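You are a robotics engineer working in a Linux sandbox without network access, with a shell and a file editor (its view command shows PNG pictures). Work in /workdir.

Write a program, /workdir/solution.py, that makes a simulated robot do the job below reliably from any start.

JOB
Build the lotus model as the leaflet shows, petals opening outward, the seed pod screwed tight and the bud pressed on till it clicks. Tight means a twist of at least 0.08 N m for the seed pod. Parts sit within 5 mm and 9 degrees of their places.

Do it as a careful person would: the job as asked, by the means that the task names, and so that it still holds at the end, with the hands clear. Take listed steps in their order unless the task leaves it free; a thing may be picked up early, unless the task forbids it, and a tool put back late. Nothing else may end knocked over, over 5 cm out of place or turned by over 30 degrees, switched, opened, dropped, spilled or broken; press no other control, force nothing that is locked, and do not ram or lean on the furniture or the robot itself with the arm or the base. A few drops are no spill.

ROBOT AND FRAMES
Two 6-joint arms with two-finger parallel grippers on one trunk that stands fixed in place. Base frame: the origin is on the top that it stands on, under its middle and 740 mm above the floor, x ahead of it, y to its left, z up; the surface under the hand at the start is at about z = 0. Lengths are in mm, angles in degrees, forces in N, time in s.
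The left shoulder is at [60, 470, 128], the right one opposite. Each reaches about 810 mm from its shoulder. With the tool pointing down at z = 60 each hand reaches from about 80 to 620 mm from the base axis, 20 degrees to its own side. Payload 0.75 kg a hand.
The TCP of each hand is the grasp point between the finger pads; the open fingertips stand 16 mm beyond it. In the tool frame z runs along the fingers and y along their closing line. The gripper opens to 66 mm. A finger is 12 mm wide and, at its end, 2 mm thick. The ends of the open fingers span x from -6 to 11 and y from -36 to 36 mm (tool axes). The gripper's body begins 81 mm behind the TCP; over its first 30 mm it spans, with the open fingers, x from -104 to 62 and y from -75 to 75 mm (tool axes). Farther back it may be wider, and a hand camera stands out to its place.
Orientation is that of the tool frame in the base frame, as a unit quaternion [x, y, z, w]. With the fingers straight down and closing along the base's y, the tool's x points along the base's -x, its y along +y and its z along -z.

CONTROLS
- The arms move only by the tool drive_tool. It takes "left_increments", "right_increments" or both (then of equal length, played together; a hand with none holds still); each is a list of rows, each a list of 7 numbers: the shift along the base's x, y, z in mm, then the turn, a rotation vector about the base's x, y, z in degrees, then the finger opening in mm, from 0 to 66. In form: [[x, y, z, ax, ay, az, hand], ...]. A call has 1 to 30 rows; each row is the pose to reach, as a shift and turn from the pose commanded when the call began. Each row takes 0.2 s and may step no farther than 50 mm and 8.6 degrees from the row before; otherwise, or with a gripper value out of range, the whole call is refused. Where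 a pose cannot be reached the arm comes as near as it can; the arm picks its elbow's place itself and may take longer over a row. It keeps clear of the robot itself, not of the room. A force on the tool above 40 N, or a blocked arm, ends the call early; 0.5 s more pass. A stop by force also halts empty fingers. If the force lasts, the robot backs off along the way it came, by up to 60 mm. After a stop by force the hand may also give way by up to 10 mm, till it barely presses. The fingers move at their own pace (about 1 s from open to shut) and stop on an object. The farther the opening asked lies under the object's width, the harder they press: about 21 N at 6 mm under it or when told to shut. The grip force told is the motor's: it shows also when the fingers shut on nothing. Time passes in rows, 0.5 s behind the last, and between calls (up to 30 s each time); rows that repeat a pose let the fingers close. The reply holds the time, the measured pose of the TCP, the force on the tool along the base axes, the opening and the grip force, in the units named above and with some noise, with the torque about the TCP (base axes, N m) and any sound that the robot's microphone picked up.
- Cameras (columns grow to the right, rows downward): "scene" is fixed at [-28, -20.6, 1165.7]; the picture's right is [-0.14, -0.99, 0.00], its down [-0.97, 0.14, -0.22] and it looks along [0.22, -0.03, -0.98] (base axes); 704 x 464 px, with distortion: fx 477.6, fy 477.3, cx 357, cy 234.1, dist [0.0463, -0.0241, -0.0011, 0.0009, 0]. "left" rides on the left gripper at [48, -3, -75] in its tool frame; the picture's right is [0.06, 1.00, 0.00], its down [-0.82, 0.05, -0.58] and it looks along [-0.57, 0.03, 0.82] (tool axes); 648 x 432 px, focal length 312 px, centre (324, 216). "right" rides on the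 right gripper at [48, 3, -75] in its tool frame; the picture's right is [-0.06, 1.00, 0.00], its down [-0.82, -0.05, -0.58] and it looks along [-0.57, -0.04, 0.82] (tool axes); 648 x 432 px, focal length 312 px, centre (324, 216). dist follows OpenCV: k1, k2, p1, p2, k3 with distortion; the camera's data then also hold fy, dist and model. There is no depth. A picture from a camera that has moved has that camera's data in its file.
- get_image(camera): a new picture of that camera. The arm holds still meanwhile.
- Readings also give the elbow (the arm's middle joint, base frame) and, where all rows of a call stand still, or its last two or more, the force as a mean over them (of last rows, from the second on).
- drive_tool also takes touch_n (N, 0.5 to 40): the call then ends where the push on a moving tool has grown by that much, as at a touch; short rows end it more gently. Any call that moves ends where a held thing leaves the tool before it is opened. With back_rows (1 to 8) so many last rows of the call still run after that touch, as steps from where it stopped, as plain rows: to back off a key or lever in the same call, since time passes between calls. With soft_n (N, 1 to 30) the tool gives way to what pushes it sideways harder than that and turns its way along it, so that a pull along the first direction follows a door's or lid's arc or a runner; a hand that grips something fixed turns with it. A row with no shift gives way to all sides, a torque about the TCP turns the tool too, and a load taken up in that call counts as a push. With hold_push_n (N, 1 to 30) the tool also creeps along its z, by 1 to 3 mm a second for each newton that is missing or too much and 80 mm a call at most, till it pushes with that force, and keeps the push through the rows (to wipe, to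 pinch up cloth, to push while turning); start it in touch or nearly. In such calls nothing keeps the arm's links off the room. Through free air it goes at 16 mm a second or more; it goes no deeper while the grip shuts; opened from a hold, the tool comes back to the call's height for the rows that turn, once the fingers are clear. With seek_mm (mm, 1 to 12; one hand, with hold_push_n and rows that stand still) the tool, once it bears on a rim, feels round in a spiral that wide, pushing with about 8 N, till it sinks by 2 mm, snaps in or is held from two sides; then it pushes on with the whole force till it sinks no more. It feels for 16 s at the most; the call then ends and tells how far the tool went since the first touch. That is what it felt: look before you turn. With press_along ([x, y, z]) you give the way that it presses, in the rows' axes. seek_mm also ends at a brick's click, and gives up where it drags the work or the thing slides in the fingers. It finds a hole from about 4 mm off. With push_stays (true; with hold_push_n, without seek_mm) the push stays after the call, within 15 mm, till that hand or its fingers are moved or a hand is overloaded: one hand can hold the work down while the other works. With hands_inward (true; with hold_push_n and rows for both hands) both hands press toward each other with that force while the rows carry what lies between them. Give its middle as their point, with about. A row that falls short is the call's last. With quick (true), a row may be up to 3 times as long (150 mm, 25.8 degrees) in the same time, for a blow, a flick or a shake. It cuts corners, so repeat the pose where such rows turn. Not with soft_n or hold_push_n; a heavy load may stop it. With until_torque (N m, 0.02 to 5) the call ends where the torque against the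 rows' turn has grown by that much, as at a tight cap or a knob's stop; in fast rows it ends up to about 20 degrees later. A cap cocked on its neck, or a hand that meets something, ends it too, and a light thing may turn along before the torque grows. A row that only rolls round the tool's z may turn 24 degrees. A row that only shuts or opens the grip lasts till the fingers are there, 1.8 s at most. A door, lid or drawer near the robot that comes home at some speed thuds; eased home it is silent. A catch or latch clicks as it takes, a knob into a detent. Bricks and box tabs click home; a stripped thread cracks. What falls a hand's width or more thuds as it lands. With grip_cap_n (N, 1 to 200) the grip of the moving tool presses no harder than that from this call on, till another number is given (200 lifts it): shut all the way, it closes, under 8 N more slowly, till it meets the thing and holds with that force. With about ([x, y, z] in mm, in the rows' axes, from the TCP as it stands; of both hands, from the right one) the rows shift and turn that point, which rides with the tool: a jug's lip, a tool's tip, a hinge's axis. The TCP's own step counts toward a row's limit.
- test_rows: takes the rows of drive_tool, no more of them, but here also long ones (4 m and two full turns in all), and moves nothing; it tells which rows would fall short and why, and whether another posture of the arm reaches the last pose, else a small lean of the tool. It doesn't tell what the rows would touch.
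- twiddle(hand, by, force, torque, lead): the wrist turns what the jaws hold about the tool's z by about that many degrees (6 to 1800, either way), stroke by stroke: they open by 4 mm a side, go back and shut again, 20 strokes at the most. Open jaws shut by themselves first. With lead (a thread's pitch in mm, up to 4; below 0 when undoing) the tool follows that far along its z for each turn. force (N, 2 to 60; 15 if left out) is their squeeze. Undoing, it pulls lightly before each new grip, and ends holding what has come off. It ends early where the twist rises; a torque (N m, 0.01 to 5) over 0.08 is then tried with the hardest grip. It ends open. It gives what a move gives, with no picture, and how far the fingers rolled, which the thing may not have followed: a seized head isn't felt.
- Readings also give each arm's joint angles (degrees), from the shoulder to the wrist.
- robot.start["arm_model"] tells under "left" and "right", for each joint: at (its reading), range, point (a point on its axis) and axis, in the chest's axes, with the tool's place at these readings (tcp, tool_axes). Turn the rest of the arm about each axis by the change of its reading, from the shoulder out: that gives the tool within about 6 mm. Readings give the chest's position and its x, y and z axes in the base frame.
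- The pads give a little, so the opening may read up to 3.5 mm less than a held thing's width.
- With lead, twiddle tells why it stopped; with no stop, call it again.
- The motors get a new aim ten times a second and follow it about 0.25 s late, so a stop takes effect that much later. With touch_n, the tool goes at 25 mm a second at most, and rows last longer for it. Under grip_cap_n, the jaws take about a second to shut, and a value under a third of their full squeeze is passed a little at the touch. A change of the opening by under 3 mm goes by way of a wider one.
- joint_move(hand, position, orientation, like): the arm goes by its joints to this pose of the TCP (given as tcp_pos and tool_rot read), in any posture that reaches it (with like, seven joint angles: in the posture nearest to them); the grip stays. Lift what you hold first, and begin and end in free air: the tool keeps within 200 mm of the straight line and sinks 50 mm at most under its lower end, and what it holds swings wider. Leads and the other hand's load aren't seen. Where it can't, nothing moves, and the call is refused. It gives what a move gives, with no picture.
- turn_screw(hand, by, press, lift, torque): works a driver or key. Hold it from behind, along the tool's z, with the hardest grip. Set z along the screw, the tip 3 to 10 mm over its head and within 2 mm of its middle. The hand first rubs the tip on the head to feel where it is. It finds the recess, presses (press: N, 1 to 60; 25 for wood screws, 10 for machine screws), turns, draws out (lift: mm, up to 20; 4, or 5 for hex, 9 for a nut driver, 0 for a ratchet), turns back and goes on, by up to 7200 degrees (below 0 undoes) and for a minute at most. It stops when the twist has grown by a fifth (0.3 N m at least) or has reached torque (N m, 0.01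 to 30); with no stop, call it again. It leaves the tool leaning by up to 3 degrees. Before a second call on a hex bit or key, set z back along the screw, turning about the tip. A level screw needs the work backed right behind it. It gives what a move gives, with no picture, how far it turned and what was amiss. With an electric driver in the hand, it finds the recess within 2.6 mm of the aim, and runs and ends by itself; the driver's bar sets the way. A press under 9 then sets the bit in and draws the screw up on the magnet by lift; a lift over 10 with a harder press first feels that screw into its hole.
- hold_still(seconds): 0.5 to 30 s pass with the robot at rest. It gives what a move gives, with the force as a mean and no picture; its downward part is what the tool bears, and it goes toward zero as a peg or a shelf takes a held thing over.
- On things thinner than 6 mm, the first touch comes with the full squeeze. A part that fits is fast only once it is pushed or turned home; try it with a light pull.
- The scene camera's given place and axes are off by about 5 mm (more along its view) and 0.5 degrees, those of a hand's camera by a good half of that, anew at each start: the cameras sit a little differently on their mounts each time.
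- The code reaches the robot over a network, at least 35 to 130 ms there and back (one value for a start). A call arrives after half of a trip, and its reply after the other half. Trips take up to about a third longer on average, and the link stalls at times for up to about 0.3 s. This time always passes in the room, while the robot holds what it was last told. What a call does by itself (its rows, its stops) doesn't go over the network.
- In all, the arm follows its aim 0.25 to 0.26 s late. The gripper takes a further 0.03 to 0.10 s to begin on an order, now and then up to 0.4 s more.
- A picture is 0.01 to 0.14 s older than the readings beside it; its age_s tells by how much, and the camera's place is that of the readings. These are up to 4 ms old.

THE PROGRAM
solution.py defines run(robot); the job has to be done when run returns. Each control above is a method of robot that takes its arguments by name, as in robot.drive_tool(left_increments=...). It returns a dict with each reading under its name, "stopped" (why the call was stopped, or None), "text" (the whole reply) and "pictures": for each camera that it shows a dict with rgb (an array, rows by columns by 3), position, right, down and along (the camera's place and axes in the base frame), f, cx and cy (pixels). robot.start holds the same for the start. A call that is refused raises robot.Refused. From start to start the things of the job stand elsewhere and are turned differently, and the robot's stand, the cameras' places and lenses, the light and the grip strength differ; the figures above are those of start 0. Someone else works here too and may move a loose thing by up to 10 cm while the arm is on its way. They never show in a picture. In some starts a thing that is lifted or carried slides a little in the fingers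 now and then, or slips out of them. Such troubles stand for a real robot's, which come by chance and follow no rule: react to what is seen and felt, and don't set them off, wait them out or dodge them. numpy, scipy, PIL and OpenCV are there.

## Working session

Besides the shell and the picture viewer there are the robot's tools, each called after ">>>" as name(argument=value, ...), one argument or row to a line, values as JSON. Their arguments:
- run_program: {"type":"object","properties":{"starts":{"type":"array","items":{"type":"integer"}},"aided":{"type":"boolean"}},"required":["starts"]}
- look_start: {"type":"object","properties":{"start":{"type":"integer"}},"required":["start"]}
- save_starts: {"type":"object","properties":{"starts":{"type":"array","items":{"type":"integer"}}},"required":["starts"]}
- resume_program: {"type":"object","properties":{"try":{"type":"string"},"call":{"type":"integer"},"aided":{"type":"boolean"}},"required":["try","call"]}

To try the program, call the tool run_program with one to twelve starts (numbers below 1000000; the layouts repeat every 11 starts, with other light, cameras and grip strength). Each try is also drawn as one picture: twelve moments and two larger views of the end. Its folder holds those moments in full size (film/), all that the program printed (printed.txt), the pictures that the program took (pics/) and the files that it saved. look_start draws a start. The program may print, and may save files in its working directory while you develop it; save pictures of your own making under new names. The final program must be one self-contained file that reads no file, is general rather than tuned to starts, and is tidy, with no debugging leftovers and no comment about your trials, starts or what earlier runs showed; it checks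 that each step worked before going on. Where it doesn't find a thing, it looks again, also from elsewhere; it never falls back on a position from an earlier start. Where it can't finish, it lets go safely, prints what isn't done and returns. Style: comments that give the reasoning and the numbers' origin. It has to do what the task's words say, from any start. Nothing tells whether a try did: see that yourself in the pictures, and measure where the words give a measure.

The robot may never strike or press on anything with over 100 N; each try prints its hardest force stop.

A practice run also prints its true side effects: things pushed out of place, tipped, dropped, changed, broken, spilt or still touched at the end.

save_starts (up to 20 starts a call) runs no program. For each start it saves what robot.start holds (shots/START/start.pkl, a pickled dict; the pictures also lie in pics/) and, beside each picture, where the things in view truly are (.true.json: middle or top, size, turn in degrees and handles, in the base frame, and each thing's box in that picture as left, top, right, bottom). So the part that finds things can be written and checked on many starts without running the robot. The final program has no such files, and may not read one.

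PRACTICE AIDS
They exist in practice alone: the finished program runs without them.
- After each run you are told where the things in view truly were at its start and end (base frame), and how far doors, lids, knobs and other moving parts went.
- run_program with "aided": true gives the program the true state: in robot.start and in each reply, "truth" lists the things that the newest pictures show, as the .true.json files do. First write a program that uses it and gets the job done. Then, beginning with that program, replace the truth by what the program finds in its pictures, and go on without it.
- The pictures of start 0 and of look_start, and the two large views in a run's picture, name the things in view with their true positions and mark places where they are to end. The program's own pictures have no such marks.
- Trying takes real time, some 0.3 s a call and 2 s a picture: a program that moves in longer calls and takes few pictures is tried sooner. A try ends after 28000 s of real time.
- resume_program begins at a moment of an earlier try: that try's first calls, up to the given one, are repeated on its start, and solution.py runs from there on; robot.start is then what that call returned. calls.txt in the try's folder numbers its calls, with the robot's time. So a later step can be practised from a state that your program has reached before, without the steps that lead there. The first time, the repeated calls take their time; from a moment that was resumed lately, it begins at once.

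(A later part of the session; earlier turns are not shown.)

```bash
cd /workdir; cat src/70_grasps.py src/75_plan.py
```

```text
# ---------------------------------------------------------------- ways to hold a part

class Grasp:
    """The tool's pose in a part's frame, with the part's width there and the opening to come in with.

    `cost` rates the hold itself; `fitting` rates it for putting the part into the model, None if unfit.
    The hand may come in turned by `askew`, a rotation vector; the part then squares up as the fingers shut.
    Grasps of one name differ only by the part's symmetry.
    """

    def __init__(self, name, point, along, closing, down, bite, width, spare, cost, fitting=None, middle=3.1, askew=(0, 0, 0)):
        rot = spin(askew) @ np.c_[np.cross(closing, along), closing, along]
        down = down @ rot
        # The fingertips end at z = 16 and span x = -2 to 8.2; their leading corner passes the point by `bite`.
        lead = np.clip(down[0] / 0.2, -1, 1)
        inward = np.array([-0.6 * lead, 0, -0.8])
        self.tool = pose(point, rot) @ pose(inward * bite / (inward @ down) - [middle + 5.1 * lead, 0, 16])
        self.name, self.point, self.closing, self.cost, self.fitting = name, point, closing, cost, fitting
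        self.width, self.opening = width, min(66, round(width + 2 * spare))


# Where a turned part can be held: the height on it, its width there, the bite, and the least and the
# greatest lean of the tool from straight down the part's axis.  The first place serves for fitting it.
NECKS = {"leaf": [(54.5, 17.3, 5, 0, 45), (22, 7.8, 6, 90, 150)],
         "stem": [(102.5, 15.8, 6, 0, 45), (45, 12.4, 7, 75, 135)],
         "ring": [(19, 35.6, 12, 0, 30), (6, 24.4, 6, 60, 180)],
         "pod": [(26, 31.7, 8, 0, 135), (4, 19.3, 5, 90, 180)],
         "stalk": [(124, 9.8, 8, 0, 105), (70, 9.8, 6, 60, 120), (14, 9.8, 6, 75, 180)],
         "bud": [(28.5, 33.2, 8, 0, 135), (4.5, 16.9, 5, 90, 180)]}
# Leans in which a part can be fitted, from, best, to.  A lean above zero lowers the camera, so that it sees
# under the part; the pod is turned about the tool's axis and so has to be held right on it.
FITTING_LEANS = {"leaf": (-30, 0, 45), "stem": (-30, 10, 45), "ring": (-15, 5, 30), "pod": (0, 0, 0),
                 "stalk": (0, 25, 30), "bud": (0, 35, 75)}


def round_grasps(kind):
    low, best, high = FITTING_LEANS[kind]
    for k, (height, width, bite, least, most) in enumerate(NECKS[kind]):
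        for lean, yaw in itertools.product(range(-165, 181, 15), range(0, 360, 15)):
            if least <= abs(lean) <= most:
                along = flat(yaw) * math.sin(lean * RAD) - Z * math.cos(lean * RAD)
                down = unit(along - Z) if abs(lean) <= 45 else along
                fitting = ((lean - best) / 30) ** 2 if k == 0 and low <= lean <= high else None
                yield Grasp("round %d %d %d" % (k, lean, yaw % 60 * (kind == "stem")), Z * height, along, flat(yaw + 90), down, bite,
                            width, 6.5, k + 0.3 * abs(math.sin(2 * lean * RAD)), fitting, 0 if (kind, lean) == ("pod", 0) else 3.1)


def blade_grasps(kind):
    """A lying petal is taken across its width or by its tab, and one that stands on its side by its upper rim.
    It is fitted held flat near its tip: only so do the fingers keep off its neighbours, and only so does the
    camera see the slot.  The end of its tab serves to turn it round between the hands."""
    blade, leans = BLADES[kind], (-45, -30, -15, 0, 15, 30, 45)
    # A grip askew is still within the pads' friction, and lets the hand lean aside where room or reach is short.
    # It needs a good bite, though: from the very fingertips the petal would be flicked away.
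    for (share, skew), side in itertools.product(((0.45, 0), (0.55, 0), (0.65, 0), (0.55, 22), (0.55, -22)), (1, -1)):
        rim, normal = blade.cut(share, [1])
        middle, closing = rim[0] * [1, 0, 1] - normal * blade.THICK / 2, spin(normal * skew) @ Y
        for lean, face, bite in itertools.product(leans, (1, -1), (4.8, 8.5) if skew else (3.2, 4.8, 8.5)):
            along = -face * normal * math.cos(lean * RAD) - np.cross(closing, normal) * math.sin(lean * RAD)
            yield Grasp("across %.2f %d %d %d %d %.0f" % (share, skew, side, lean, face, bite), middle, along, side * closing,
                        -face * normal, bite, 2 * rim[0, 1] / math.cos(skew * RAD), 6,
                        (lean / 40) ** 2 + 10 / bite - 1 + 5 * abs(share - 0.55) + abs(skew) / 9)
    for lean, side, face, bite, roll, skew in itertools.product(range(-45, 61, 15), (1, -1), (1, -1), (2.5, 5), (0, 18, -18), (0, 22, -22)):
        along = face * X * math.cos(lean * RAD) + Z * math.sin(lean * RAD)
        hidden = side == face           # the blade then lies behind the fingers, as the camera sees it
        yield Grasp("tab %d %d %d %.0f %d %d" % (side, lean, face, bite, roll, skew), Z * 10, along, side * Y, along, bite, blade.TAB_WIDE,
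                    5.5 + abs(skew) / 11, 0.5 + (lean / 45) ** 2 + 5 / bite + (abs(roll) + abs(skew)) / 14 + hidden,
                    askew=roll * np.cross(Y, along) + skew * along)
    for share, edge in itertools.product((0.4, 0.55, 0.7), (1, -1)):
        (rim, within), _ = blade.cut(share, [edge, 0.7 * edge])
        inward, lengthwise = unit(within - rim), unit(blade.cut(share + 0.03, [edge])[0][0] - blade.cut(share - 0.03, [edge])[0][0])
        lengthwise = unit(lengthwise - inward * (lengthwise @ inward))
        normal = edge * np.cross(inward, lengthwise)
        for lean, steep, side in itertools.product((-30, -15, 0, 15, 30), (0, 10), (1, -1)):
            yield Grasp("rim %.2f %d %d %d %d" % (share, edge, side, lean, steep), rim + 3 * inward - normal * blade.THICK / 2,
                        spin(normal * lean) @ inward, side * normal, inward, 3, 3, 4.5, 2 + (lean / 40) ** 2 + steep / 8,
                        askew=np.cross(normal, inward) * steep)
    for lean, yaw in itertools.product((-40, 0, 40), range(0, 360, 90)):
        along = Z * math.cos(lean * RAD) + flat(yaw + 90) * math.sin(lean * RAD)
        yield Grasp("end %d %d" % (yaw, lean), Z * 6, along, flat(yaw), along, 4.5, blade.TAB_WIDE if yaw % 180 else blade.TAB_THICK, 6.5,
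                    (lean / 50) ** 2 + 0.3 * bool(yaw % 180))
    face, normal = blade.cut(0.7, [0])
    for lean, side in itertools.product(range(-60, 61, 15), (1, -1)):
        along = Y * math.sin(lean * RAD) - np.cross(Y, normal) * math.cos(lean * RAD)
        yield Grasp("flat %d %d" % (side, lean), face[0] - normal * blade.THICK / 2, along, side * normal, along, 6, 3, 6.5,
                    0.5, (lean / 35) ** 2)


@functools.lru_cache(None)
def grasps(kind):
    """All the ways to hold a part in which the open hand stays off it."""
    found, clear = list(round_grasps(kind) if kind in NECKS else blade_grasps(kind)), {}
    for grasp in found:
        if grasp.name not in clear:
            balls = hand_balls(grasp.opening)
            clear[grasp.name] = gaps_to(SHAPES[kind], np.eye(4), apply(grasp.tool, balls[:, :3]), balls[:, 3], 5).min() > 0.8
    return [grasp for grasp in found if clear[grasp.name]]


def hands_clear(between, opening, other_opening, margin=4):
    """Whether two open hands, the second at this pose in the first one's frame, stay apart."""
    if between[2, 2] > 0.3:                    # under about 70 degrees apart their bodies meet
        return False
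    ours, theirs = hand_balls(opening), hand_balls(other_opening)
    return (cdist(ours[:, :3], apply(between, theirs[:, :3])) - ours[:, 3:] - theirs[:, 3]).min() > margin


# ---------------------------------------------------------------- planning

class Joint:
    """How a part goes into the model: what carries it, its seats there, and the way that its foot takes.

    `mouth` is the foot's height above the seat where it enters, and `bite` the depth from which it is surely in.
    The way's points are given from the mouth, and kept in the seat's frame.
    """

    def __init__(self, carrier, seats, mouth, way=((0, 0, 24), (0, 0, 6)), bite=2.2):
        self.carrier, self.seats, self.mouth, self.bite = carrier, seats, mouth, bite
        self.way = [np.add(point, Z * mouth) for point in way]


HOLE_DEPTH, SLOT_DEPTH = 19.6, 12      # as far as the parts go in
JOINTS = {"leaf": Joint("base", [pose((*HOLES["leaf"], BASE_TOP - HOLE_DEPTH))], HOLE_DEPTH, bite=3),
          "stem": Joint("base", [pose((*HOLES["stem"], BASE_TOP - HOLE_DEPTH)) @ turned(Z, 60 * k) for k in range(6)], HOLE_DEPTH),
          "ring": Joint("stem", [pose(Z * HUB_TOP)], POST_TOP - HUB_TOP, [(0, 0, 28), (0, 0, 6)]),
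          "pod": Joint("stem", [pose(Z * POST_TOP)], STUD_TOP - POST_TOP, bite=0.8),       # the thread stops it 1.7 mm in
          "large": Joint("stem", [slot @ pose(Z * -SLOT_DEPTH) for slot in SLOTS["large"]], SLOT_DEPTH, [(6, 0, 24), (0, 0, 6)]),
          # The stamens overhang the inner slots, so a small petal comes in aslant.
          "small": Joint("stem", [slot @ pose(Z * -SLOT_DEPTH) for slot in SLOTS["small"]], SLOT_DEPTH, [(10, 0, 28), (3.5, 0, 6)]),
          "stalk": Joint("base", [pose((*HOLES["stalk"], BASE_TOP - HOLE_DEPTH))], HOLE_DEPTH, bite=3),
          "bud": Joint("stalk", [pose(Z * STALK_SHOULDER)], STALK_TOP - STALK_SHOULDER)}
STAND_OFF, LIFT = 48, 30               # how far back a hand waits and looks; how far a part is lifted straight up
HANDOVER = 5                           # the cost of passing a part from hand to hand
MEETING_TURNS = np.array([spin(Z * yaw) @ spin(X * tilt) @ spin(Y * roll)
                          for yaw in (0, -30, 30) for tilt in (0, -25, 25) for roll in range(0, 360, 30)])
MEETING_PLACES = np.array(list(itertools.product((220, 310, 400), (-200, -100, 0, 100, 200), (150, 240))), float)


class Planner:
    """Finds the chain of grasps that takes one kind of part from where it is into the model."""

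    def __init__(self, room, kind):
        self.room, self.kind, self.joint = room, kind, JOINTS[kind]
        self.carrier = room.the(self.joint.carrier)
        taken = [thing.pose[:2, 3] for thing in room.things if thing.kind == kind and thing.holder is self.carrier]
        seats = [seat for seat in self.joint.seats if all(norm(seat[:2, 3] - at) > 7 for at in taken)]
        spins = range(0, 360, 15) if kind in NECKS and kind != "stem" else (0,)
        self.seats = np.array([seat @ turned(Z, yaw) for seat in seats for yaw in spins])
        self.rated = {}
        # A part that stands askew in its seat is out of the way by the time it is fitted anew.
        self.astray = [thing for thing in room.things if thing.kind == kind and not thing.holder and thing.middle[2] > 30]

    def fittings(self, arm, held, grasp):
        """The cost of each free seat for this arm, with the part at the pose `held` in its hand."""
        if grasp.fitting is None:
            return np.full(len(self.seats), np.inf)
        places, back = self.carrier.place() @ self.seats, inverse(held)
        costs = grasp.fitting + self.room.postures(arm, places @ back, grasp.opening - 3, skip=self.astray, margin=1.0)
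        for k in np.flatnonzero(np.isfinite(costs)):
            above = places[k] @ pose(self.joint.way[0]) @ back
            costs[k] += self.room.postures(arm, [above], grasp.width, (self.kind, held), self.astray)[0] / 2
        return costs

    def best_seat(self, arm, held, grasp):
        """The easiest seat from which the hand also gets out again, with its cost."""
        costs = self.fittings(arm, held, grasp)
        for k in np.argsort(costs)[:np.isfinite(costs).sum()]:
            joints = arm.joints_for(self.carrier.place() @ self.seats[k] @ inverse(held))
            if self.room.way_out(arm, joints, grasp.opening - 3, STAND_OFF, self.astray, 0.5):
                return costs[k], self.seats[k]
        return np.inf, None

    def finish_cost(self, arm, grasp):
        if (arm, grasp.name) not in self.rated:
            self.rated[arm, grasp.name] = self.best_seat(arm, inverse(grasp.tool), grasp)[0]
        return self.rated[arm, grasp.name]

    def meeting(self, giver, held, hold, grasp):
        """Where the giver can offer the part for this grasp of the other hand: (cost, the giver's joint angles)."""
        taker, between = self.room.partner(giver), held @ grasp.tool
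        # The line from wrist to wrist is laid about along the line from shoulder to shoulder.
        across = unit(Z - between[:3, 2])
        aside = unit(np.cross(across, between[:3, 2] + 0.01 * X + 0.02 * Y))
        tools = np.tile(np.eye(4), (len(MEETING_PLACES), len(MEETING_TURNS), 1, 1))
        tools[..., :3, :3] = MEETING_TURNS @ np.array([giver.side * aside, -giver.side * across, -np.cross(aside, across)])
        tools[..., :3, 3] = MEETING_PLACES[:, None]
        tools = tools.reshape(-1, 4, 4)
        ours, theirs = giver.joints_for(tools), taker.joints_for(tools @ between)
        waiting = taker.joints_for(tools @ between @ pose(Z * -STAND_OFF))
        costs = (strain(ours) + strain(theirs) + strain(waiting) / 2 + strain(giver.joints_for(tools @ pose(Z * -STAND_OFF))) / 2
                 + np.nan_to_num(abs(ours - giver.joints).max(1) + abs(theirs[:, 5])) / 200 + tools[:, 2, 3] / 300
                 + ramp(np.linalg.norm(tools[:, :2, 3] - self.room.the("base").middle[:2], axis=1), 190, 110))    # not over the model
        best = np.argsort(costs)[:min(60, np.isfinite(costs).sum())]
        for arm, joints, opening, load in ((giver, ours, hold.opening, (self.kind, held)), (taker, theirs, grasp.opening, None),
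                                           (taker, waiting, grasp.opening, None)):
            if len(best):
                best = best[self.room.clearance(arm, joints[best], opening, load) > 18]
        return (costs[best[0]] / 2, ours[best[0]]) if len(best) else (np.inf, None)

    def relay(self, giver, held, hold, further=2):
        """The best next handover: (cost to the end, the other hand's grasp, the giver's joint angles).

        If the other hand can't fit the part, it holds it for the giver to take it anew; so many `further` times at most.
        """
        taker, best = self.room.partner(giver), (np.inf, None, None)
        fitting = [(HANDOVER + grasp.cost + self.finish_cost(taker, grasp), grasp, False) for grasp in grasps(self.kind)]
        passing = [(2 * HANDOVER + grasp.cost, grasp, True) for grasp in grasps(self.kind) if further]
        tries = 0
        for cost, grasp, again in sorted(fitting + passing, key=lambda option: option[0]):
            if cost + 2 >= best[0] or tries > (6 if best[1] else 30):
                break
            if hands_clear(held @ grasp.tool, hold.opening, grasp.opening):
                if again:
                    cost += self.relay_cost(taker, grasp, further - 1) - HANDOVER
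                if cost < best[0]:
                    tries += 1
                    extra, joints = self.meeting(giver, held, hold, grasp)
                    best = min(best, (cost + extra, grasp, joints), key=lambda option: option[0])
        return best

    def relay_cost(self, arm, grasp, further=2):
        if (arm, grasp.name, further) not in self.rated:
            self.rated[arm, grasp.name, further] = self.relay(arm, inverse(grasp.tool), grasp, further)[0]
        return self.rated[arm, grasp.name, further]

    def picks(self, arm, thing, skip, margin):
        """The grasps by which this arm can take the part up, with their costs."""
        found = []
        for opening, group in itertools.groupby(sorted(grasps(self.kind), key=lambda grasp: grasp.opening), lambda grasp: grasp.opening):
            group = list(group)
            tools = thing.place() @ np.array([grasp.tool for grasp in group])
            costs = self.room.postures(arm, tools, opening, skip=skip, margin=margin)
            for failed in self.room.mishaps:
                alike = ramp(np.einsum("nij,ij->n", tools[:, :3, :3], failed[:3, :3]), 2.6, 3)      # within 35 degrees
                costs += (1.5 + 4 * alike) * (np.linalg.norm(tools[:, :3, 3] - failed[:3, 3], axis=1) < 30)
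            tools[:, 2, 3] += LIFT
            costs += strain(arm.joints_for(tools)) / 2
            found += [(cost + grasp.cost, grasp) for cost, grasp in zip(costs, group) if np.isfinite(cost)]
        return found

    def first_step(self, things):
        """Which of these parts to take up, and how: (arm, part, grasp, what the fingers may brush), or None."""
        light = [thing for thing in self.room.things if thing.kind in BLADES and thing.holder is None]
        # Petals that lie on the model go first, and large ones near the flower too, before it spreads over them.
        near = (160, 220) if self.kind == "large" else (80, 110)
        later = {thing: 8 * ramp(norm((thing.middle - self.carrier.middle)[:2]), *near) for thing in things}
        for brushed, margin in (([], 0.8), (light, -1.0)):
            options = []
            for arm in self.room.arms:
                partner = self.room.partner(arm)
                passed = min(min(self.finish_cost(each, grasp) for grasp in grasps(self.kind)) + count * HANDOVER
                             for each, count in ((partner, 1), (arm, 2)))
                options += [(cost + later[thing] + min(self.finish_cost(arm, grasp), passed), cost + later[thing], arm, thing, grasp)
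                            for thing in things for cost, grasp in self.picks(arm, thing, [thing] + brushed, margin)]
            best, relayed = (np.inf, None), set()
            for hope, cost, arm, thing, grasp in sorted(options, key=lambda option: option[0]):
                if hope + 2.5 >= best[0] or len(relayed) > (4 if best[1] and self.kind in BLADES else 40):
                    break
                if self.room.way_out(arm, arm.joints_for(thing.place() @ grasp.tool), grasp.opening, STAND_OFF, brushed, margin):
                    onward = self.finish_cost(arm, grasp)
                    if onward > HANDOVER + 3:
                        onward = min(onward, self.relay_cost(arm, grasp))
                        relayed.add((arm, grasp.name))
                    best = min(best, (cost + onward, (arm, thing, grasp, brushed)), key=lambda option: option[0])
            if best[1]:
                DEBUG('plan', best[1][0].name, best[1][1].middle.round(), best[1][2].name, cost=best[0], brushed=len(brushed))
                return best[1]
        return None

    def better_places(self, petal):
        """Shifts over the table that meet nothing and leave the petal easy to take, the best first."""
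        room, points, rated = self.room, apply(petal.pose, petal.shape.skin(5)[0]), []
        others = np.vstack([apply(thing.place(), thing.shape.skin(6)[0]) for thing in room.things if thing is not petal])
        others = cKDTree(others[(others[:, 2] > points[:, 2].min() + 3) & (others[:, 2] < points[:, 2].max() + 5), :2])
        for length, angle in itertools.product((25, 50, 75), range(0, 360, 30)):
            shift = length * flat(angle)
            crowded = [(others.query((points + shift * share)[:, :2])[0] < 5).sum() for share in np.linspace(0, 1, length // 5)]
            if max(crowded) <= 1.15 * crowded[0] + 1:       # pushed against a tray, it would take the tray along
                there = Thing(petal.kind, shifted(petal.pose, shift))
                costs = sorted(cost for arm in room.arms for cost, _ in self.picks(arm, there, [petal], 0.8))
                if costs:
                    rated.append((np.mean((costs + [15] * 12)[:12]) + length / 50, shift))
        return [shift for _, shift in sorted(rated, key=lambda option: option[0])]

    def way_to_push(self, petals):
        """How to push one of these petals to a better place: (arm, petal, where the shut fingers start, their shift)."""
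        room = self.room
        turns = [hand_pose(0 * X, *angles)[:3, :3] for angles in itertools.product(range(0, 360, 30), (0, 20, 40), range(0, 360, 45))]
        for petal in petals:
            points, back = apply(petal.pose, petal.shape.skin(3)[0]), inverse(petal.pose)
            middle = np.r_[points[:, :2].mean(0), points[:, 2].min() + 3]
            for shift, run_up, arm in itertools.product(self.better_places(petal)[:14], (4, 12), room.arms):
                way = unit(shift)
                behind = ((middle - points[abs((points - middle) @ np.cross(Z, way)) < 7]) @ way).max()
                start, shift = apply(back, middle - way * (behind + 6 + run_up)), shift + way * run_up
                touches = [Grasp("push", start, turn[:, 2], turn[:, 1], -back[:3, 2], 0, 0, 1, 0) for turn in back[:3, :3] @ turns]
                tools = petal.pose @ np.array([touch.tool for touch in touches])
                costs = room.postures(arm, tools, 2) + room.chance.random(len(tools))
                for share in np.linspace(0.2, 1, 5) if np.isfinite(costs).any() else ():
                    costs += room.postures(arm, tools + pose(shift * share) - np.eye(4), 2, skip=[petal], margin=3.5) / 3
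                for k in np.argsort(costs)[:min(12, np.isfinite(costs).sum())]:
                    if all(room.way_out(arm, arm.joints_for(shifted(tools[k], by)), 2, STAND_OFF, skip)
                           for by, skip in ((0 * X, []), (shift, [petal]))):
                        DEBUG('push', arm.name, petal.middle.round(), shift.round(), cost=costs[k], lean=angle_between(tools[k][:3, 2], -Z))
                        return arm, petal, touches[k], shift
        return None
```

```bash
cd /workdir; cat src/80_hands.py
```

```text
# ---------------------------------------------------------------- handling the parts

class Lost(Failed):
    """A part is not where it should be, or may have been pushed away."""

    def __init__(self, thing, what=None):
        super().__init__(what or "the %s is not where it was" % NAMES[thing.kind])
        self.thing = thing


BORNE_OUT = 0.45                       # right poses get a support of 0.55 to 0.95, wrong ones seldom as much as this
WIDE, NEAR = COARSE[1:] + (0.6,), COARSE[3:] + (0.6,)
# How far a pose may be off (x, y, z, turns).  In the hand a part slides along the pads and swivels between them.
LYING, IN_HAND, STEADY = [4, 4, 1.5, 3, 3, 4], [2, 1, 2, 4, 8, 4], [0.7, 0.5, 0.7, 2, 3, 2]
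SLIPS = np.array([(0, 0, 0, 0, 0, 0), (0, 0, 0, 0, 7, 0), (0, 0, 0, 0, -7, 0), (0, 0, 6, 0, 0, 0), (0, 0, 2, 0, 18, 0),
                  (0, 0, 2, 0, -18, 0), (0, 0, 0, 0, 0, 16), (0, 0, 0, 0, 0, -16), (0, 0, 2, 14, 0, 0), (0, 0, 2, -14, 0, 0),
                  (0, 0, 4, 0, 35, 0), (0, 0, 4, 0, -35, 0), (0, 0, 4, 0, 55, 0), (0, 0, 4, 0, -55, 0)], float)
EMPTY = 1.2                            # fingers that shut further hold nothing: a petal keeps them 2.8 mm apart


class Hands:
    """Takes parts up, passes them on and lets them go, each time by sight."""

    def __init__(self, room):
        self.room, self.link = room, room.link

    def sight(self, thing, views, spread, slips=SLIPS[:1], loose=(), least=BORNE_OUT):
        """Fits a part to pictures, from further first guesses if it fits badly; tells whether they bear it out."""
        if isinstance(thing.holder, Arm) and thing.holder.opening < EMPTY:
            raise Lost(thing)
        first, fits = thing.pose, []
        for slip in slips:
            thing.pose = turned_about(first, FINGERTIPS, slip)
            fit({thing: spread}, views, self.room.things, WIDE, loose=loose)
            fits.append((thing.support - 0.03 * slip.any(), thing.pose))
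            if thing.support > 0.72:
                break
        thing.support, thing.pose = max(fits, key=lambda option: option[0])
        DEBUG('  sight', thing.kind, [round(each[0], 2) for each in fits], moved=moved(thing, first))
        DEBUG_VIEW('sight ' + thing.kind, views, [thing], self.room.things)
        if thing.support < least:
            thing.pose = first
        return thing.support >= least

    def approach(self, arm, thing, grasp, brushed):
        """Brings the open fingers round the part, after a look from close by."""
        room = self.room

        def way_in(length):
            path = room.way_out(arm, arm.joints_for(thing.place() @ grasp.tool), grasp.opening, length, brushed, -1.5)
            if path is None:
                raise Failed("no room to reach the %s" % NAMES[thing.kind])
            return path[-1]

        waiting = way_in(STAND_OFF)
        arm.gap = 50 if room.clearance(arm, waiting, 50)[0] > 4 and grasp.opening < 50 else grasp.opening      # open, they hide less
        room.travel(arm, waiting, rest=2)
        views = [self.link.look(arm)]
        # The two arms' ideas of a place differ by up to 3 mm.  A pose that is known already needs less support.
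        if thing.holder and thing.support < CONVINCING:
            seen = self.sight(thing, views, [2.5] * 3 + [6] * 3, SLIPS)
        else:
            seen = self.sight(thing, views, [2.5] * 3 + [2] * 3 if thing.holder else LYING, least=0.35)
        if not seen:
            raise Lost(thing)
        goal, near = thing.place() @ grasp.tool, arm.tool_at(way_in(26))
        arm.gap = grasp.opening
        arm.slide(near, speed=0.4, rest=2)
        arm.settle(near, FINGERTIPS, (2, 3, 2), 2)
        arm.slide(goal, speed=0.2, free=False)
        blocked = norm(twist_between(goal, arm.tool)[:3]) > 6          # then trimming would only press harder
        off = arm.settle(goal, FINGERTIPS, (1.5, 1.0, 2), 0 if blocked else 4)
        DEBUG('  at grasp', off, twist_between(goal, arm.tool))
        if off > 1.5 and not blocked and grasp.width and abs(goal[2, 1]) > 0.15:
            # A hand that is rolled over stands on its lower finger, and gets deeper as that comes in.
            arm.grip(grasp.width + 5)
            off = arm.settle(goal, FINGERTIPS, (1.5, 1.0, 2), 2)
            DEBUG('  at grasp, narrowed', off, twist_between(goal, arm.tool))
        if off > (2.5 if room.mishaps_at(thing) < 2 else 5):           # a grip that misses at least shifts the part
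            raise Failed("the fingers did not get round the %s" % NAMES[thing.kind])

    def close_on(self, arm, thing, grasp):
        """Shuts the fingers; they draw the part to their middle and square it up."""
        arm.relax(0)
        DEBUG('  gripped', grasp.name, opening=arm.opening, width=grasp.width)
        if not max(EMPTY, grasp.width - 6) < arm.opening < grasp.width + 4:
            arm.grip(grasp.opening)
            raise Failed("the fingers did not close on the %s" % NAMES[thing.kind])
        thing.pass_to(arm)
        point, closing = apply(thing.pose, grasp.point), thing.pose[:3, :3] @ grasp.closing
        thing.pose, thing.grasp = turned_about(thing.pose, point, np.r_[-point * Y, np.cross(closing, Y) / RAD]), grasp

    def pick(self, arm, thing, grasp, brushed):
        self.room.park(self.room.partner(arm))
        self.room.mishaps.append(thing.place() @ grasp.tool)        # struck out again once it has worked
        try:
            self.approach(arm, thing, grasp, brushed)
            self.close_on(arm, thing, grasp)
        except Failed as trouble:
            raise Lost(thing, str(trouble)) from trouble
        arm.slide(shifted(arm.tool, Z * LIFT), rest=2)
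        self.sight(thing, [self.link.look(arm)], IN_HAND, SLIPS)
        self.room.mishaps.pop()

    def push(self, arm, thing, touch, shift):
        """Pushes a petal over the table with the side of the shut fingers."""
        self.room.park(self.room.partner(arm))
        self.approach(arm, thing, touch, [])
        arm.slide(shifted(thing.place() @ touch.tool, shift), speed=0.12, free=False)
        thing.pose = shifted(thing.pose, shift + 5 * unit(shift))
        self.draw_back(arm)

    def hand_over(self, giver, thing, grasp, joints):
        room, taker, hold = self.room, self.room.partner(giver), thing.grasp
        if room.clearance(giver, joints, giver.opening, room.load(giver), other=taker)[0] < 20:
            room.park(taker)
        room.travel(giver, joints, rest=2)
        giver.relax()
        self.sight(thing, [self.link.look(giver)], IN_HAND, SLIPS)
        if not hands_clear(thing.pose @ grasp.tool, hold.opening, grasp.opening, 2):
            raise Failed("the %s has shifted in the hand" % NAMES[thing.kind])
        CHECKPOINT('offer', self)
        self.approach(taker, thing, grasp, [])
        self.close_on(taker, thing, grasp)
        giver.grip(hold.opening)
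        giver.slide(giver.tool @ pose(Z * -STAND_OFF), rest=2)
        views = [self.link.look(taker), self.link.look(giver)]
        self.sight(thing, views, IN_HAND, SLIPS, loose=views[1:])

    def draw_back(self, arm):
        """Takes an open hand straight out from between the parts."""
        for margin in (0.5, -1.5, -np.inf):
            path = self.room.way_out(arm, arm.joints, arm.opening, STAND_OFF, margin=margin)
            if path:
                return arm.follow(path, 0.25, rest=2)
        raise Failed("the %s hand can't draw back" % arm.name)

    def set_down(self, arm, thing):
        """Puts a part on a free piece of the table, as low and as upright as it can be held."""
        room, shape = self.room, thing.shape
        spots = np.array([(x, y * arm.side, 0.0) for x in range(140, 460, 35) for y in range(0, 560, 35)])
        others = np.vstack([apply(each.place(), each.shape.skin(12)[0]) for each in room.things if each is not thing])
        free = np.minimum(cKDTree(others[:, :2]).query(spots[:, :2])[0], 75)
        spots = spots[np.argsort(np.linalg.norm(spots - (280, 260 * arm.side, 0), axis=1) / 12 - free)[:6]]
        tools, costs = [], []
        for spot, yaw, pitch in itertools.product(spots, range(0, 360, 45), range(-30, 76, 15)):
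            held = hand_pose(spot * 0, yaw, pitch) @ thing.pose
            middle, lowest = apply(held, shape.centre), apply(held, shape.corners)[..., 2].min()
            tools.append(hand_pose(spot - middle * [1, 1, 0] + Z * (room.table + 2.5 - lowest), yaw, pitch))
            costs.append((middle[2] - lowest) / 10 if thing.kind in BLADES else angle_between(held[:3, 2], Z) / 4)
        above = np.array([shifted(tool, Z * LIFT) for tool in tools])
        costs += room.postures(arm, tools, thing.grasp.opening) + room.postures(arm, above, arm.opening, room.load(arm), margin=8)
        if not np.isfinite(costs).any():
            raise Failed("no place was found to set the %s down" % NAMES[thing.kind])
        room.park(room.partner(arm))
        room.travel(arm, arm.joints_for(above[np.argmin(costs)]))
        arm.slide(tools[np.argmin(costs)], speed=0.15, free=False)
        arm.relax(thing.grasp.opening - 3)
        thing.pass_to(None)
        self.draw_back(arm)


# ---------------------------------------------------------------- putting a part in

# A mouth catches a part from about 1 mm off, while sight errs by 0.4 mm and a move by 0.7 mm.  So the first
# pecks aim at its middle, and later ones go round it in case sight is further off.
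PECKS = [0 * X] * 3 + [1.1 * flat(90 + 144 * k) for k in range(5)] + [0 * X] + [2 * flat(90 + 154 * k) for k in range(7)]
PLAY = [0.3, 0.3, 0.4, 1.2, 1.2, 1.5]  # how a stem or stalk moves in its hole
SEATED = [1, 1, 2.5, 4, 4, 4]
TIGHT = 0.12                           # N m: the 0.08 asked for, and a margin for the motors' rough sense of torque
POD_REACH = 522                        # with the fingers straight down over the stem an arm gives out at about 550 mm


def sits_right(thing, shift, angle):
    off = inverse(thing.seat) @ thing.pose
    turn = norm(turn_of(off[:3, :3])) if thing.kind in BLADES else angle_between(off[:3, 2], Z)
    DEBUG('  sits', thing.kind, thing.support, thing.seen, off[:3, 3], turn_of(off[:3, :3]))
    return norm(off[:3, 3]) < shift and turn < angle


class Fitting:
    """One attempt to put a held part into its seat, while the other hand's camera watches from the side."""

    def __init__(self, hands, arm, thing, seat):
        self.hands, self.room, self.link = hands, hands.room, hands.link
        self.arm, self.thing, self.seat, self.joint = arm, thing, seat, JOINTS[thing.kind]
        self.base, self.carrier = self.room.the("base"), self.room.the(self.joint.carrier)
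        self.riders = [other for other in self.room.things if other.holder is self.carrier and other.kind == "pod"]
        self.watcher, self.shift = None, np.zeros(3)
        self.drag = self.way_nearer() if thing.kind == "stem" else 0 * X

    def tool_for(self, foot):
        """The tool's pose that puts the part upright with its foot at this point of the seat's frame."""
        return self.carrier.place() @ self.seat @ pose(foot) @ inverse(self.thing.pose)

    def foot(self):
        """Where the part's foot is, in the seat's frame."""
        return (inverse(self.carrier.place() @ self.seat) @ self.thing.place())[:3, 3]

    def way_nearer(self):
        """How to shift the base, by 40 mm at most, so that an arm can screw the pod on from straight above."""
        hole = (self.base.pose @ self.seat)[:3, 3]
        rim = apply(self.base.pose, lathe([(100, 6), (100, 20)], 96, squash=0.76).reshape(-1, 3))
        shifts = np.array([0 * X] + [length * flat(angle) for length in (10, 20, 30, 40) for angle in range(90, 271, 15)])
        free = self.room.gaps(rim + shifts[:, None], np.zeros(len(rim)), self.room.model())
        far = cdist((hole + shifts)[:, :2], [arm.shoulder[:2] for arm in self.room.arms]).min(1)
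        costs = np.maximum(far - POD_REACH, 0) + 0.3 * np.linalg.norm(shifts, axis=1) + shifts.any(1) * (5 + 25 * ramp(free, 6, 2))
        return shifts[costs.argmin()]

    def take_places(self):
        """The working hand goes above the seat, and the other to where it sees the part come down."""
        arm, room, thing, other = self.arm, self.room, self.thing, self.room.partner(self.arm)
        room.park(other)
        room.travel(arm, arm.joints_for(self.tool_for(self.joint.way[0])))
        at_mouth, seated = (arm.joints_for(self.tool_for(Z * height)) for height in (self.joint.mouth, 0))
        last = arm.joints_for(shifted(arm.tool_at(seated), self.drag))
        busy = [at_mouth, arm.joints, seated, last] + (room.way_out(arm, last, 44, STAND_OFF, margin=-np.inf) or [])[-1:]
        if thing.kind == "pod":
            busy += [np.r_[joints[:5], roll] for joints in (seated, busy[-1]) for roll in range(-165, 166, 30)]
        where, points = arm.tool_at(at_mouth) @ thing.pose, thing.shape.skin(4)[0]
        low = points[points[:, 2] < 16]
        points = np.vstack([low[::max(1, len(low) // 20)], thing.shape.probes[thing.shape.probes[:, 2] < 60]])
        face = where[:3, :3] @ BLADES[thing.kind].cut(0.4, [0])[1] if thing.kind in BLADES else None
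        post = room.lookout(other, apply(where, points), busy, face)
        DEBUG('lookout', post, drag=self.drag)
        if post is not None:
            self.watcher, other.gap = other, 66
            room.travel(other, post)
        self.link.drive({each: [each.joints - each.sag(each.joints)] * 3 for each in room.arms}, free=False)

    def look(self):
        views = [self.link.look(arm) for arm in (self.arm, self.watcher) if arm]
        for view in views[1:]:
            view.shift = self.shift
        return views

    def watch(self, views, spread, shifted_by=0.7, rounds=NEAR, riders=()):
        """Fits part and model to the same pictures, so that the arms' and the cameras' errors drop out."""
        model = {self.carrier: PLAY, self.base: np.multiply([1, 1, 0.6, 0.1, 0.1, 0.6], shifted_by)}
        spreads = {self.thing: spread, **model} if spread else model
        DEBUG_FIRSTS(spreads)
        fit(spreads, views, self.room.things, rounds, riders or self.riders, views[1:])
        self.shift = views[-1].shift
        DEBUG('  watch', *['%.2f' % thing.support for thing in spreads], foot=self.foot(), held=moved(list(spreads)[0], _LAST['firsts'][0]), base=moved(self.base, _LAST['firsts'][-1])[[0, 1, 2, 5]], shift=self.shift.round(1))
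        DEBUG_VIEW('watch ' + self.thing.kind, views, list(spreads), self.room.things)

    def locate(self):
        """The part may have slid on the way here, and the model may have been moved."""
        views, model = self.look(), self.room.model()
        firsts = self.base.pose, self.carrier.pose
        fit({self.base: [12, 12, 1, 0.1, 0.1, 4]}, views, self.room.things, (18, 13, 9), model)
        self.watch(views, None, 4, COARSE, model)
        DEBUG('  model', joint_support(model), moved=norm(self.base.pose[:3, 3] - firsts[0][:3, 3]))
        # The whole model gets a support of 0.5 to 0.8; a fit that has run to a wrong place may get 0.45.
        if joint_support(model) < (0.28 if norm(self.base.pose[:3, 3] - firsts[0][:3, 3]) < 5 else 0.5):
            self.base.pose, self.carrier.pose = firsts
            raise Lost(self.base)
        if not self.hands.sight(self.thing, views, IN_HAND, SLIPS, views[1:]):
            raise Lost(self.thing)
        self.watch(views, STEADY)

    def follow(self):
        """Like locate, for a part that has only been touched."""
        views = self.look()
        self.hands.sight(self.thing, views, IN_HAND, SLIPS[:3], views[1:])
        self.watch(views, STEADY)
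        if self.thing.support < BORNE_OUT - 0.1:
            raise Lost(self.thing)

    def move(self, *feet, **options):
        return self.arm.slide(*[self.tool_for(foot) for foot in feet], speed=0.08, **options)

    def is_in(self, depth):
        foot = self.foot()
        return foot[2] < self.joint.mouth - depth and norm(foot[:2]) < 3.5

    def enter(self):
        """Pecks at the mouth, lightly and without sliding on it, till the part goes in."""
        mouth, poise = self.joint.mouth, self.joint.way[-1]
        for count, aim in enumerate(PECKS):
            self.move(aim + poise, rest=1)
            if count % 2 or not count or self.thing.kind in BLADES:
                self.follow()
            self.move(aim + Z * (mouth + 2), aim + Z * (mouth - 4.5), free=False)
            DEBUG('  peck', count, aim[:2], felt=self.foot())
            if self.foot()[2] < mouth - self.joint.bite / 2:
                self.follow()
                home = {"pod": lambda: True, "bud": self.click_home}.get(self.thing.kind, self.push_home)
                if self.is_in(self.joint.bite) and home() or self.caught():
                    return
            self.withdraw(2)
        raise Failed("the %s would not go in" % NAMES[self.thing.kind])

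    def withdraw(self, height):
        """Straight up, till the foot is that high above the mouth."""
        rise = self.joint.mouth + height - self.foot()[2]
        if rise > 3:
            self.arm.slide(shifted(self.arm.tool, Z * rise), speed=0.1, free=False)

    def push_home(self):
        """The parts slide in freely, so a few newtons will do."""
        self.move(Z * -1.5, free=False)
        for _ in range(3):
            self.follow()
            if self.is_in(self.joint.mouth - 1.6):
                return True
            self.arm.lean_on(self.tool_for(Z * max(-1, self.foot()[2] - 4)))
        return False

    def clicked(self):
        return self.thing.kind == "bud" and any(sound in self.link.heard for sound in ("click", "snap"))

    def caught(self):
        """The microphone may miss a click, so a bud that is over half way down its peg may be fast as well."""
        return self.clicked() or self.thing.kind == "bud" and self.is_in(self.joint.mouth / 2)

    def click_home(self):
        """Presses harder by 1 to 4 N at a time, up to 25 N; the bud mostly snaps on at 5 to 10."""
        reply = self.move(Z * -1, free=False)
        for _ in range(16):
            DEBUG('  pressing', self.foot(), reply[self.arm.name + "_contact_force"], self.link.heard)
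            if self.clicked() or reply[self.arm.name + "_contact_force"][2] > 25:
                break
            reply = self.arm.lean_on(self.tool_for(Z * (self.foot()[2] - 3)))
        return self.caught()

    def watch_pod(self, height):
        """The pod stays on the stud, however the hand has risen or sunk round it."""
        self.thing.holder, self.thing.pose = self.carrier, self.seat @ pose(Z * height)
        self.watch(self.look(), [0.4, 0.4, 1.2, 1, 1, 0.1], 1.5)
        return float(np.clip(self.foot()[2], 0, self.joint.mouth))

    def regrip(self, height):
        """Opens, rolls the wrist back and takes hold again, lightly and right on the pod's axis; tells its height."""
        arm, thing = self.arm, self.thing
        arm.relax(44, grip_cap_n=200)
        arm.follow([np.r_[arm.joints[:5], -150]], rest=1)
        height = self.watch_pod(height)
        upright = self.carrier.place() @ self.seat @ pose(Z * height)
        goal = min((upright @ turned(Z, yaw) @ thing.grasp.tool for yaw in range(360)), key=lambda tool: -tool[:3, 0] @ arm.tool[:3, 0])
        with contextlib.suppress(Failed):       # near its full stretch the arm gets only so close
            arm.settle(goal, FINGERTIPS, (0.9, 1.5, 1.5), 4)
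        arm.relax(0, grip_cap_n=8)
        if abs(arm.opening - thing.grasp.width) > 5:
            raise Lost(thing)
        return height

    def screw_home(self):
        """Turns the pod down in strokes of the wrist, some eight of 300 degrees, and then tightens it."""
        arm, height, stops = self.arm, self.foot()[2], 0
        for stroke in range(16):
            aims = [np.r_[arm.aim[:5], each[5]] for each in arm.paced([np.r_[arm.joints[:5], 150]])]
            stopped = self.link.drive({arm: aims}, free=False, may_stop=True, until_torque=0.06)["stopped"]
            DEBUG('  stroke', stroke, arm.joints[5], height, arm.opening, arm.tool[2, 3])
            height, stops = max(0, height - 0.7), (stops + 1) * bool(stopped)       # the thread's pitch is 1 mm
            if stopped and (self.watch_pod(height) < 1.5 or stops > 2):
                break
            height = self.regrip(height)
        else:
            raise Failed("it does not come down on its thread")
        CHECKPOINT('snug', self)
        for _ in range(4):
            reply = self.link.call("twiddle", hand=arm.name, by=60, force=15, torque=TIGHT, lead=1.0)
            DEBUG('  twiddle', reply['stopped'])
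            arm.forget_aim()
            arm.grip(44, grip_cap_n=200)
            if "rose to the torque" in str(reply["stopped"]):
                return
        raise Failed("the twist does not rise")

    def run(self):
        """Tells whether the pictures show the part in its seat afterwards."""
        arm, thing = self.arm, self.thing
        self.take_places()
        CHECKPOINT('hover', self)
        self.locate()
        self.link.heard = ""
        # A pod or bud that has caught is never lifted again: it would draw its carrier out of the base.
        # And a part that can't be lifted out is let go where it is, as carrying it off would drag the model.
        try:
            self.enter()
        except Failed:
            DEBUG('  fitting failed', trace=True)
            if not self.caught():
                with contextlib.suppress(Failed):
                    self.withdraw(4)
                    self.move(self.joint.way[0])
                if not self.is_in(0):
                    raise
        if thing.kind == "bud" and not self.clicked():
            thing.flaw = "the bud is pressed on but was not heard to click"
        if thing.kind == "pod":
            try:
                self.screw_home()
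            except Failed as trouble:
                DEBUG('  screwing failed', trouble, trace=True)
                thing.flaw = "the seed pod is not tight, as %s" % trouble
        if self.drag.any():
            start = arm.tool
            arm.slide(shifted(start, self.drag), speed=0.08, free=False)
            self.base.pose = shifted(self.base.pose, (arm.tool - start)[:3, 3] * [1, 1, 0])
        arm.relax(thing.grasp.opening - 3, grip_cap_n=200)
        thing.holder, thing.pose, thing.seat = self.carrier, self.seat, self.seat
        self.hands.draw_back(arm)
        self.watch(self.look(), SEATED, 4 if self.drag.any() or thing.kind == "pod" else 1.5, WIDE)
        return sits_right(thing, 3.5, 7.5) and thing.support > BORNE_OUT       # well within the 5 mm and 9 degrees allowed
```

```bash
cd /workdir; cat src/90_job.py; cat /tmp/dry_out.txt; tail -5 /tmp/dry/log.txt
```

```text
# ---------------------------------------------------------------- the job

ORDER = ["leaf", "stem", "ring", "pod"] + ["large"] * 6 + ["small"] * 6 + ["stalk", "bud"]       # as on the leaflet
TALL = FIXTURES + ["leaf", "stem", "stalk"]
TABLE = np.array([(0, -680, 0), (660, 680, 150)])


def less(kinds, things):
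    """The list of kinds with one entry struck out for each of the things."""
    return list((collections.Counter(kinds) - collections.Counter(thing.kind for thing in things)).elements())


class Builder:
    def __init__(self, robot):
        self.link = Link(robot)
        self.room = Room(self.link)
        self.hands = Hands(self.room)
        self.doubted = []               # mounted parts that are to be looked at from all sides

    def mounted(self):
        return [thing for thing in self.room.things if thing.seat is not None]

    def undone(self):
        return less(ORDER, self.mounted())

    def missing(self):
        """The kinds of the things whose place is not known."""
        return less(FIXTURES + ORDER, self.room.things)

    def find(self, views, low, high):
        things = self.room.things
        for tray in [thing for thing in things if "tray" in thing.kind]:        # a finger may have pushed it
            first = tray.pose
            fit({tray: [10, 10, 0.3, 0.05, 0.05, 3]}, best_views(views, tray, things, 5), things, (20, 14) + COARSE)
            DEBUG('  tray', tray.kind, tray.support, tray.seen, moved(tray, first))
            if tray.support < BORNE_OUT or tray.seen < 150:
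                tray.pose = first
        for tall in (True, False):
            wanted = [kind for kind in self.missing() if (kind in TALL) == tall]
            if wanted:
                top = low[2] + (150 if tall else 80)
                things += search(wanted, views, things, np.maximum(low, TABLE[0]), np.minimum(high, [*TABLE[1, :2], top]))
        DEBUG('found; missing', self.missing())

    def get_bearings(self, aside):
        """Surveys the table, calibrates the arms on the pictures and finds the leaflet; returns the pictures."""
        views = survey(self.link, aside)
        points = calibrate(self.room.arms, views)
        for arm in self.room.arms:
            arm.white = table_colour([view for view in views if view.arm is arm])
        self.room.things.append(find_leaflet(points, views))
        return views

    def take_stock(self):
        room = self.room
        try:
            views = self.get_bearings(0 * X)
        except Failed:
            DEBUG('TROUBLE survey', trace=True)
            views = self.get_bearings(Z * 12 - X * 12)
        self.find(views, *TABLE)
        if self.missing():
            self.look_everywhere()
        if not all(room.the(kind) for kind in FIXTURES):
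            raise Failed("the base and the two trays were not all found")
        # The table stands in a corner of the room, and the trays keep their places on it.
        left, right = (room.the(kind).pose[:3, 3] for kind in FIXTURES[:2])
        room.table, room.right_wall, room.back_wall = (left[2] + right[2]) / 2, right[1] - 405, (left[0] + right[0]) / 2 + 400
        DEBUG('stock', *['%s %s %.2f' % (t.kind, t.middle.round().astype(int).tolist(), t.support) for t in room.things[3:]])

    def tour(self, arm, stops):
        """Pictures from those of the joint angles that the arm can get to."""
        room, views = self.room, []
        room.park(room.partner(arm))
        if not room.held_by(arm):
            arm.gap = 66
        for joints in stops:
            if within_range(joints) and room.clearance(arm, joints, 66, room.load(arm), other=room.partner(arm))[0] > 14:
                room.travel(arm, joints, rest=2)
                views.append(self.link.look(arm))
        return views

    def photograph(self, spot, distance, count):
        """Pictures of a spot from several sides, by the free hand that gets round it best."""
        tours = [(arm, self.room.viewpoints(arm, spot, distance, count)) for arm in self.room.arms if not self.room.held_by(arm)]
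        return self.tour(*max(tours, key=lambda option: len(option[1]) - norm(option[0].shoulder - spot) / 300))

    def search_model(self, views=None):
        """Looks for the missing parts round the model, and then on its base, its leaf and its flower."""
        base, stem, things = self.room.the("base"), self.room.the("stem"), self.room.things
        for floor, reach in [(0, 220)] + [(ledge, 140) for ledge in LEDGES.values()]:
            if base and self.missing():
                spot, views = base.middle * [1, 1, 0], views or self.photograph(base.middle + Z * 40, 280, 7)
                self.find(views, spot + [-reach, -reach, floor], spot + [reach, reach, 240])
        # Among the petals only its outline shows a fallen one.  It is apt to slide down till its tab meets the hub.
        for kind in set(self.missing()) & set(BLADES) if any(thing.kind in BLADES for thing in self.mounted()) else ():
            places = [stem.place() @ turned(Z, yaw) @ pose((20, 0, HUB_TOP)) @ turned(Y, 30) for yaw in range(0, 360, 15)]
            petal = contest([Thing(kind, where) for where in places], views, things)
            DEBUG('  in the flower', petal.kind, petal.support, petal.middle)
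            things += [petal] * (petal.support > 0.6)

    def find_anew(self, thing):
        """Looks round where a part was: one that is moved or falls stays within some 100 mm."""
        self.room.things.remove(thing)
        spot = np.clip(thing.middle * [1, 1, 0], (100, -560, 0), (520, 560, 0))
        self.find(self.photograph(spot, 290, 5), spot - [170, 170, 0], spot + 170)
        self.search_model()

    def look_everywhere(self):
        """Goes over the whole table again, from somewhat other places; a part that fitted badly may be another one."""
        room, views = self.room, []
        for arm in room.arms:
            tools = [nudged(mirrored(arm, *place), room.chance.normal(size=6) * [20, 20, 0, 4, 4, 15]) for place in SURVEY]
            views += self.tour(arm, arm.joints_for(np.array(tools)))
        room.things[:] = [thing for thing in room.things if thing.holder or thing.kind not in (*BLADES, "bud") or thing.support > CONVINCING]
        self.find(views, *TABLE)
        self.search_model()

    def inspect(self, things):
        """Looks at the model from all sides; those of the things that don't sit right count as loose or missing again."""
        room, base = self.room, self.room.the("base")
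        views, model = self.photograph(base.middle + Z * 60, 300, 5), room.model()

        def stands(spread, rounds):
            fit({base: spread, **{thing: PLAY for thing in model if thing.holder is base}}, views, room.things, rounds, model)
            DEBUG('inspect base', base.support, joint_support(model))
            return max(base.support, joint_support(model)) > 0.4

        if not stands([5, 5, 2, 0.3, 0.3, 3], COARSE + (0.6,)):
            spot, others = base.middle * [1, 1, 0], [thing for thing in room.things if thing not in model]
            for found in search(["base"], views, others, spot - [220, 220, 0], spot + [220, 220, 53]):
                # Once parts stand in its holes, its two ends are told apart by how it lay before.
                base.pose = found.pose @ turned(Z, 180 * (len(model) > 1 and found.pose[:3, 0] @ base.pose[:3, 0] < 0))
            if not stands([3, 3, 1, 0.3, 0.3, 2], WIDE):
                raise Failed("the base was not found again")
        for thing in sorted(things, key=lambda each: ORDER.index(each.kind)):
            riders = [other for other in model if other.holder is thing]
            thing.pose = thing.seat
            fit({thing: SEATED}, views, room.things, WIDE, riders)
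            DEBUG_VIEW('inspect %s %d' % (thing.kind, things.index(thing)), best_views(views, thing, room.things, 2), [thing], room.things)
            if thing.support < 0.27 and thing.seen > 40 and not riders:
                room.things.remove(thing)
            elif not sits_right(thing, 5, 9.5) and thing.support > 0.55:
                if riders or thing.kind in ("pod", "bud"):
                    thing.flaw = "the %s sits askew or too high" % NAMES[thing.kind]
                else:
                    thing.pass_to(None)
        self.doubted = []
        self.search_model(views)

    def loose(self, kind):
        return [thing for thing in self.room.things if thing.kind == kind and thing.seat is None]

    def take_up(self, planner, things):
        """Picks one of these parts.  A petal that can't be got at, or has thrice slipped away, is first pushed elsewhere."""
        room, kind = self.room, planner.kind
        hopeful = [thing for thing in things if room.mishaps_at(thing) < 3]
        step = planner.first_step(hopeful if kind in BLADES else things)
        if step is None and kind in BLADES:
            room.mishaps.clear()
            way = planner.way_to_push([thing for thing in things if thing.middle[2] < 40])       # not one in the flower
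            if way:
                try:
                    self.hands.push(*way)
                except Failed as trouble:
                    raise Lost(way[1], str(trouble)) from trouble
                self.find_anew(way[1])
            step = planner.first_step(self.loose(kind))
        if step is None:
            raise Failed("no way was found to take up the %s" % NAMES[kind])
        self.hands.pick(*step)
        return step[1]

    def mount(self, kind):
        room = self.room
        if not self.loose(kind):
            self.look_everywhere()
        loose = self.loose(kind)
        if not loose:
            raise Failed("the %s was not found" % NAMES[kind])
        planner = Planner(room, kind)
        thing = next((thing for thing in loose if thing.holder), None) or self.take_up(planner, loose)
        for _ in range(6):
            arm = thing.holder
            cost, seat = planner.best_seat(arm, thing.pose, thing.grasp)
            onward, grasp, joints = planner.relay(arm, thing.pose, thing.grasp) if cost > HANDOVER + 3 else (np.inf, None, None)
            DEBUG('next', arm.name, fit=cost, relay=onward, grasp=grasp and grasp.name, at=grasp and arm.tool_at(joints)[:3, 3].round())
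            if onward < cost:
                self.hands.hand_over(arm, thing, grasp, joints)
            elif seat is not None:
                if not Fitting(self.hands, arm, thing, seat).run():
                    self.doubted.append(thing)
                return
        raise Failed("the %s can't be fitted as it is held" % NAMES[kind])

    def recover(self, lost, start_afresh):
        """Gets the hands clear, finds out what they still hold, and looks again for what has gone astray."""
        room, astray = self.room, []
        for arm in sorted(room.arms, key=lambda each: room.held_by(each) is not None):
            thing = room.held_by(arm)
            arm.relax(0 if thing else max(arm.gap, arm.opening + 10), grip_cap_n=200)
            if thing and arm.opening < EMPTY:
                thing.pass_to(None)
                astray.append(thing)
            elif thing and (start_afresh or thing is lost):
                self.hands.set_down(arm, thing)
                astray.append(thing)
            elif not thing and room.clearance(arm, arm.joints, arm.opening, other=room.partner(arm))[0] < 15:
                self.hands.draw_back(arm)
        if lost and (lost.kind == "base" or lost.seat is not None):
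            self.inspect([thing for thing in self.mounted() if thing is lost])
        elif lost and lost not in astray:
            astray.append(lost)
        for thing in astray:
            self.find_anew(thing)

    def build(self):
        """Mounts part after part, and at the end looks the whole model over."""
        in_a_row, checks = 0, 2
        for _ in range(90):
            CHECKPOINT('before_%s' % (self.undone() + ['end'])[0], self)
            try:
                if self.doubted:
                    self.inspect(self.doubted)
                elif self.undone():
                    self.mount(self.undone()[0])
                    in_a_row = 0
                elif checks:
                    checks -= 1
                    self.inspect(self.mounted())
                    checks *= bool(self.undone())
                else:
                    return
            except Failed as trouble:
                DEBUG('TROUBLE', trouble, trace=True)
                in_a_row += 1
                if in_a_row > 14:
                    raise
                with contextlib.suppress(Failed):       # the next attempt shows what is still amiss
                    self.recover(trouble.thing if isinstance(trouble, Lost) else None, in_a_row % 3 == 0)

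    def stand_back(self):
        """Sets down whatever is still held and takes both hands away from the model."""
        for arm in self.room.arms:
            with contextlib.suppress(Failed):
                if self.room.held_by(arm):
                    self.hands.set_down(arm, self.room.held_by(arm))
        for arm in self.room.arms * 2:                  # one may have to wait for the other
            with contextlib.suppress(Failed):
                self.room.park(arm)


def run(robot):
    builder = Builder(robot)
    try:
        builder.take_stock()
        builder.build()
    except Failed as trouble:
        print("Stopped: %s." % trouble)
    finally:
        builder.stand_back()
    faults = ["not mounted: %s (%d)" % (NAMES[kind], count) for kind, count in collections.Counter(builder.undone()).items()]
    faults += [thing.flaw for thing in builder.mounted() if thing.flaw]
    print("Not done: %s." % "; ".join(faults) if faults else "The lotus is built.")
```

```bash
cd /workdir; sleep 60; cat /tmp/dry_out.txt; tail -3 /tmp/dry/log.txt; cat src/*.py | grep -vE '^\s*(DEBUG|CHECKPOINT)' | awk '{l=length($0); if (l>120) a++; if (l>125) d++; if (l>130) b++; if (l>140) c++} END {print a,d,b,c}'; for f in src/*.py; do grep -nvE '^\s*(DEBUG|CHECKPOINT)' $f | awk -v f=$f '{s=$0; sub(/^[0-9]+:/,"",s); if (length(s)>120) n++} END {print f, n}'; done
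```

```text
Not done: the bud is pressed on but was not heard to click.
 844  1187   sits stalk 0.9 200 [0. 0. 0.] [0. 0. 0.]
 844  1187   sits bud 0.9 200 [0. 0. 0.] [0. 0. 0.]
 845  1191 END cpu=80.61 mb=248
95 53 28 4
src/00_head.py 
src/10_geometry.py 
src/20_arm.py 3
src/30_calib.py 
src/40_shape.py 1
src/45_parts.py 9
src/50_seeing.py 6
src/55_finding.py 11
src/60_room.py 12
src/70_grasps.py 12
src/75_plan.py 20
src/80_hands.py 9
src/90_job.py 12
```

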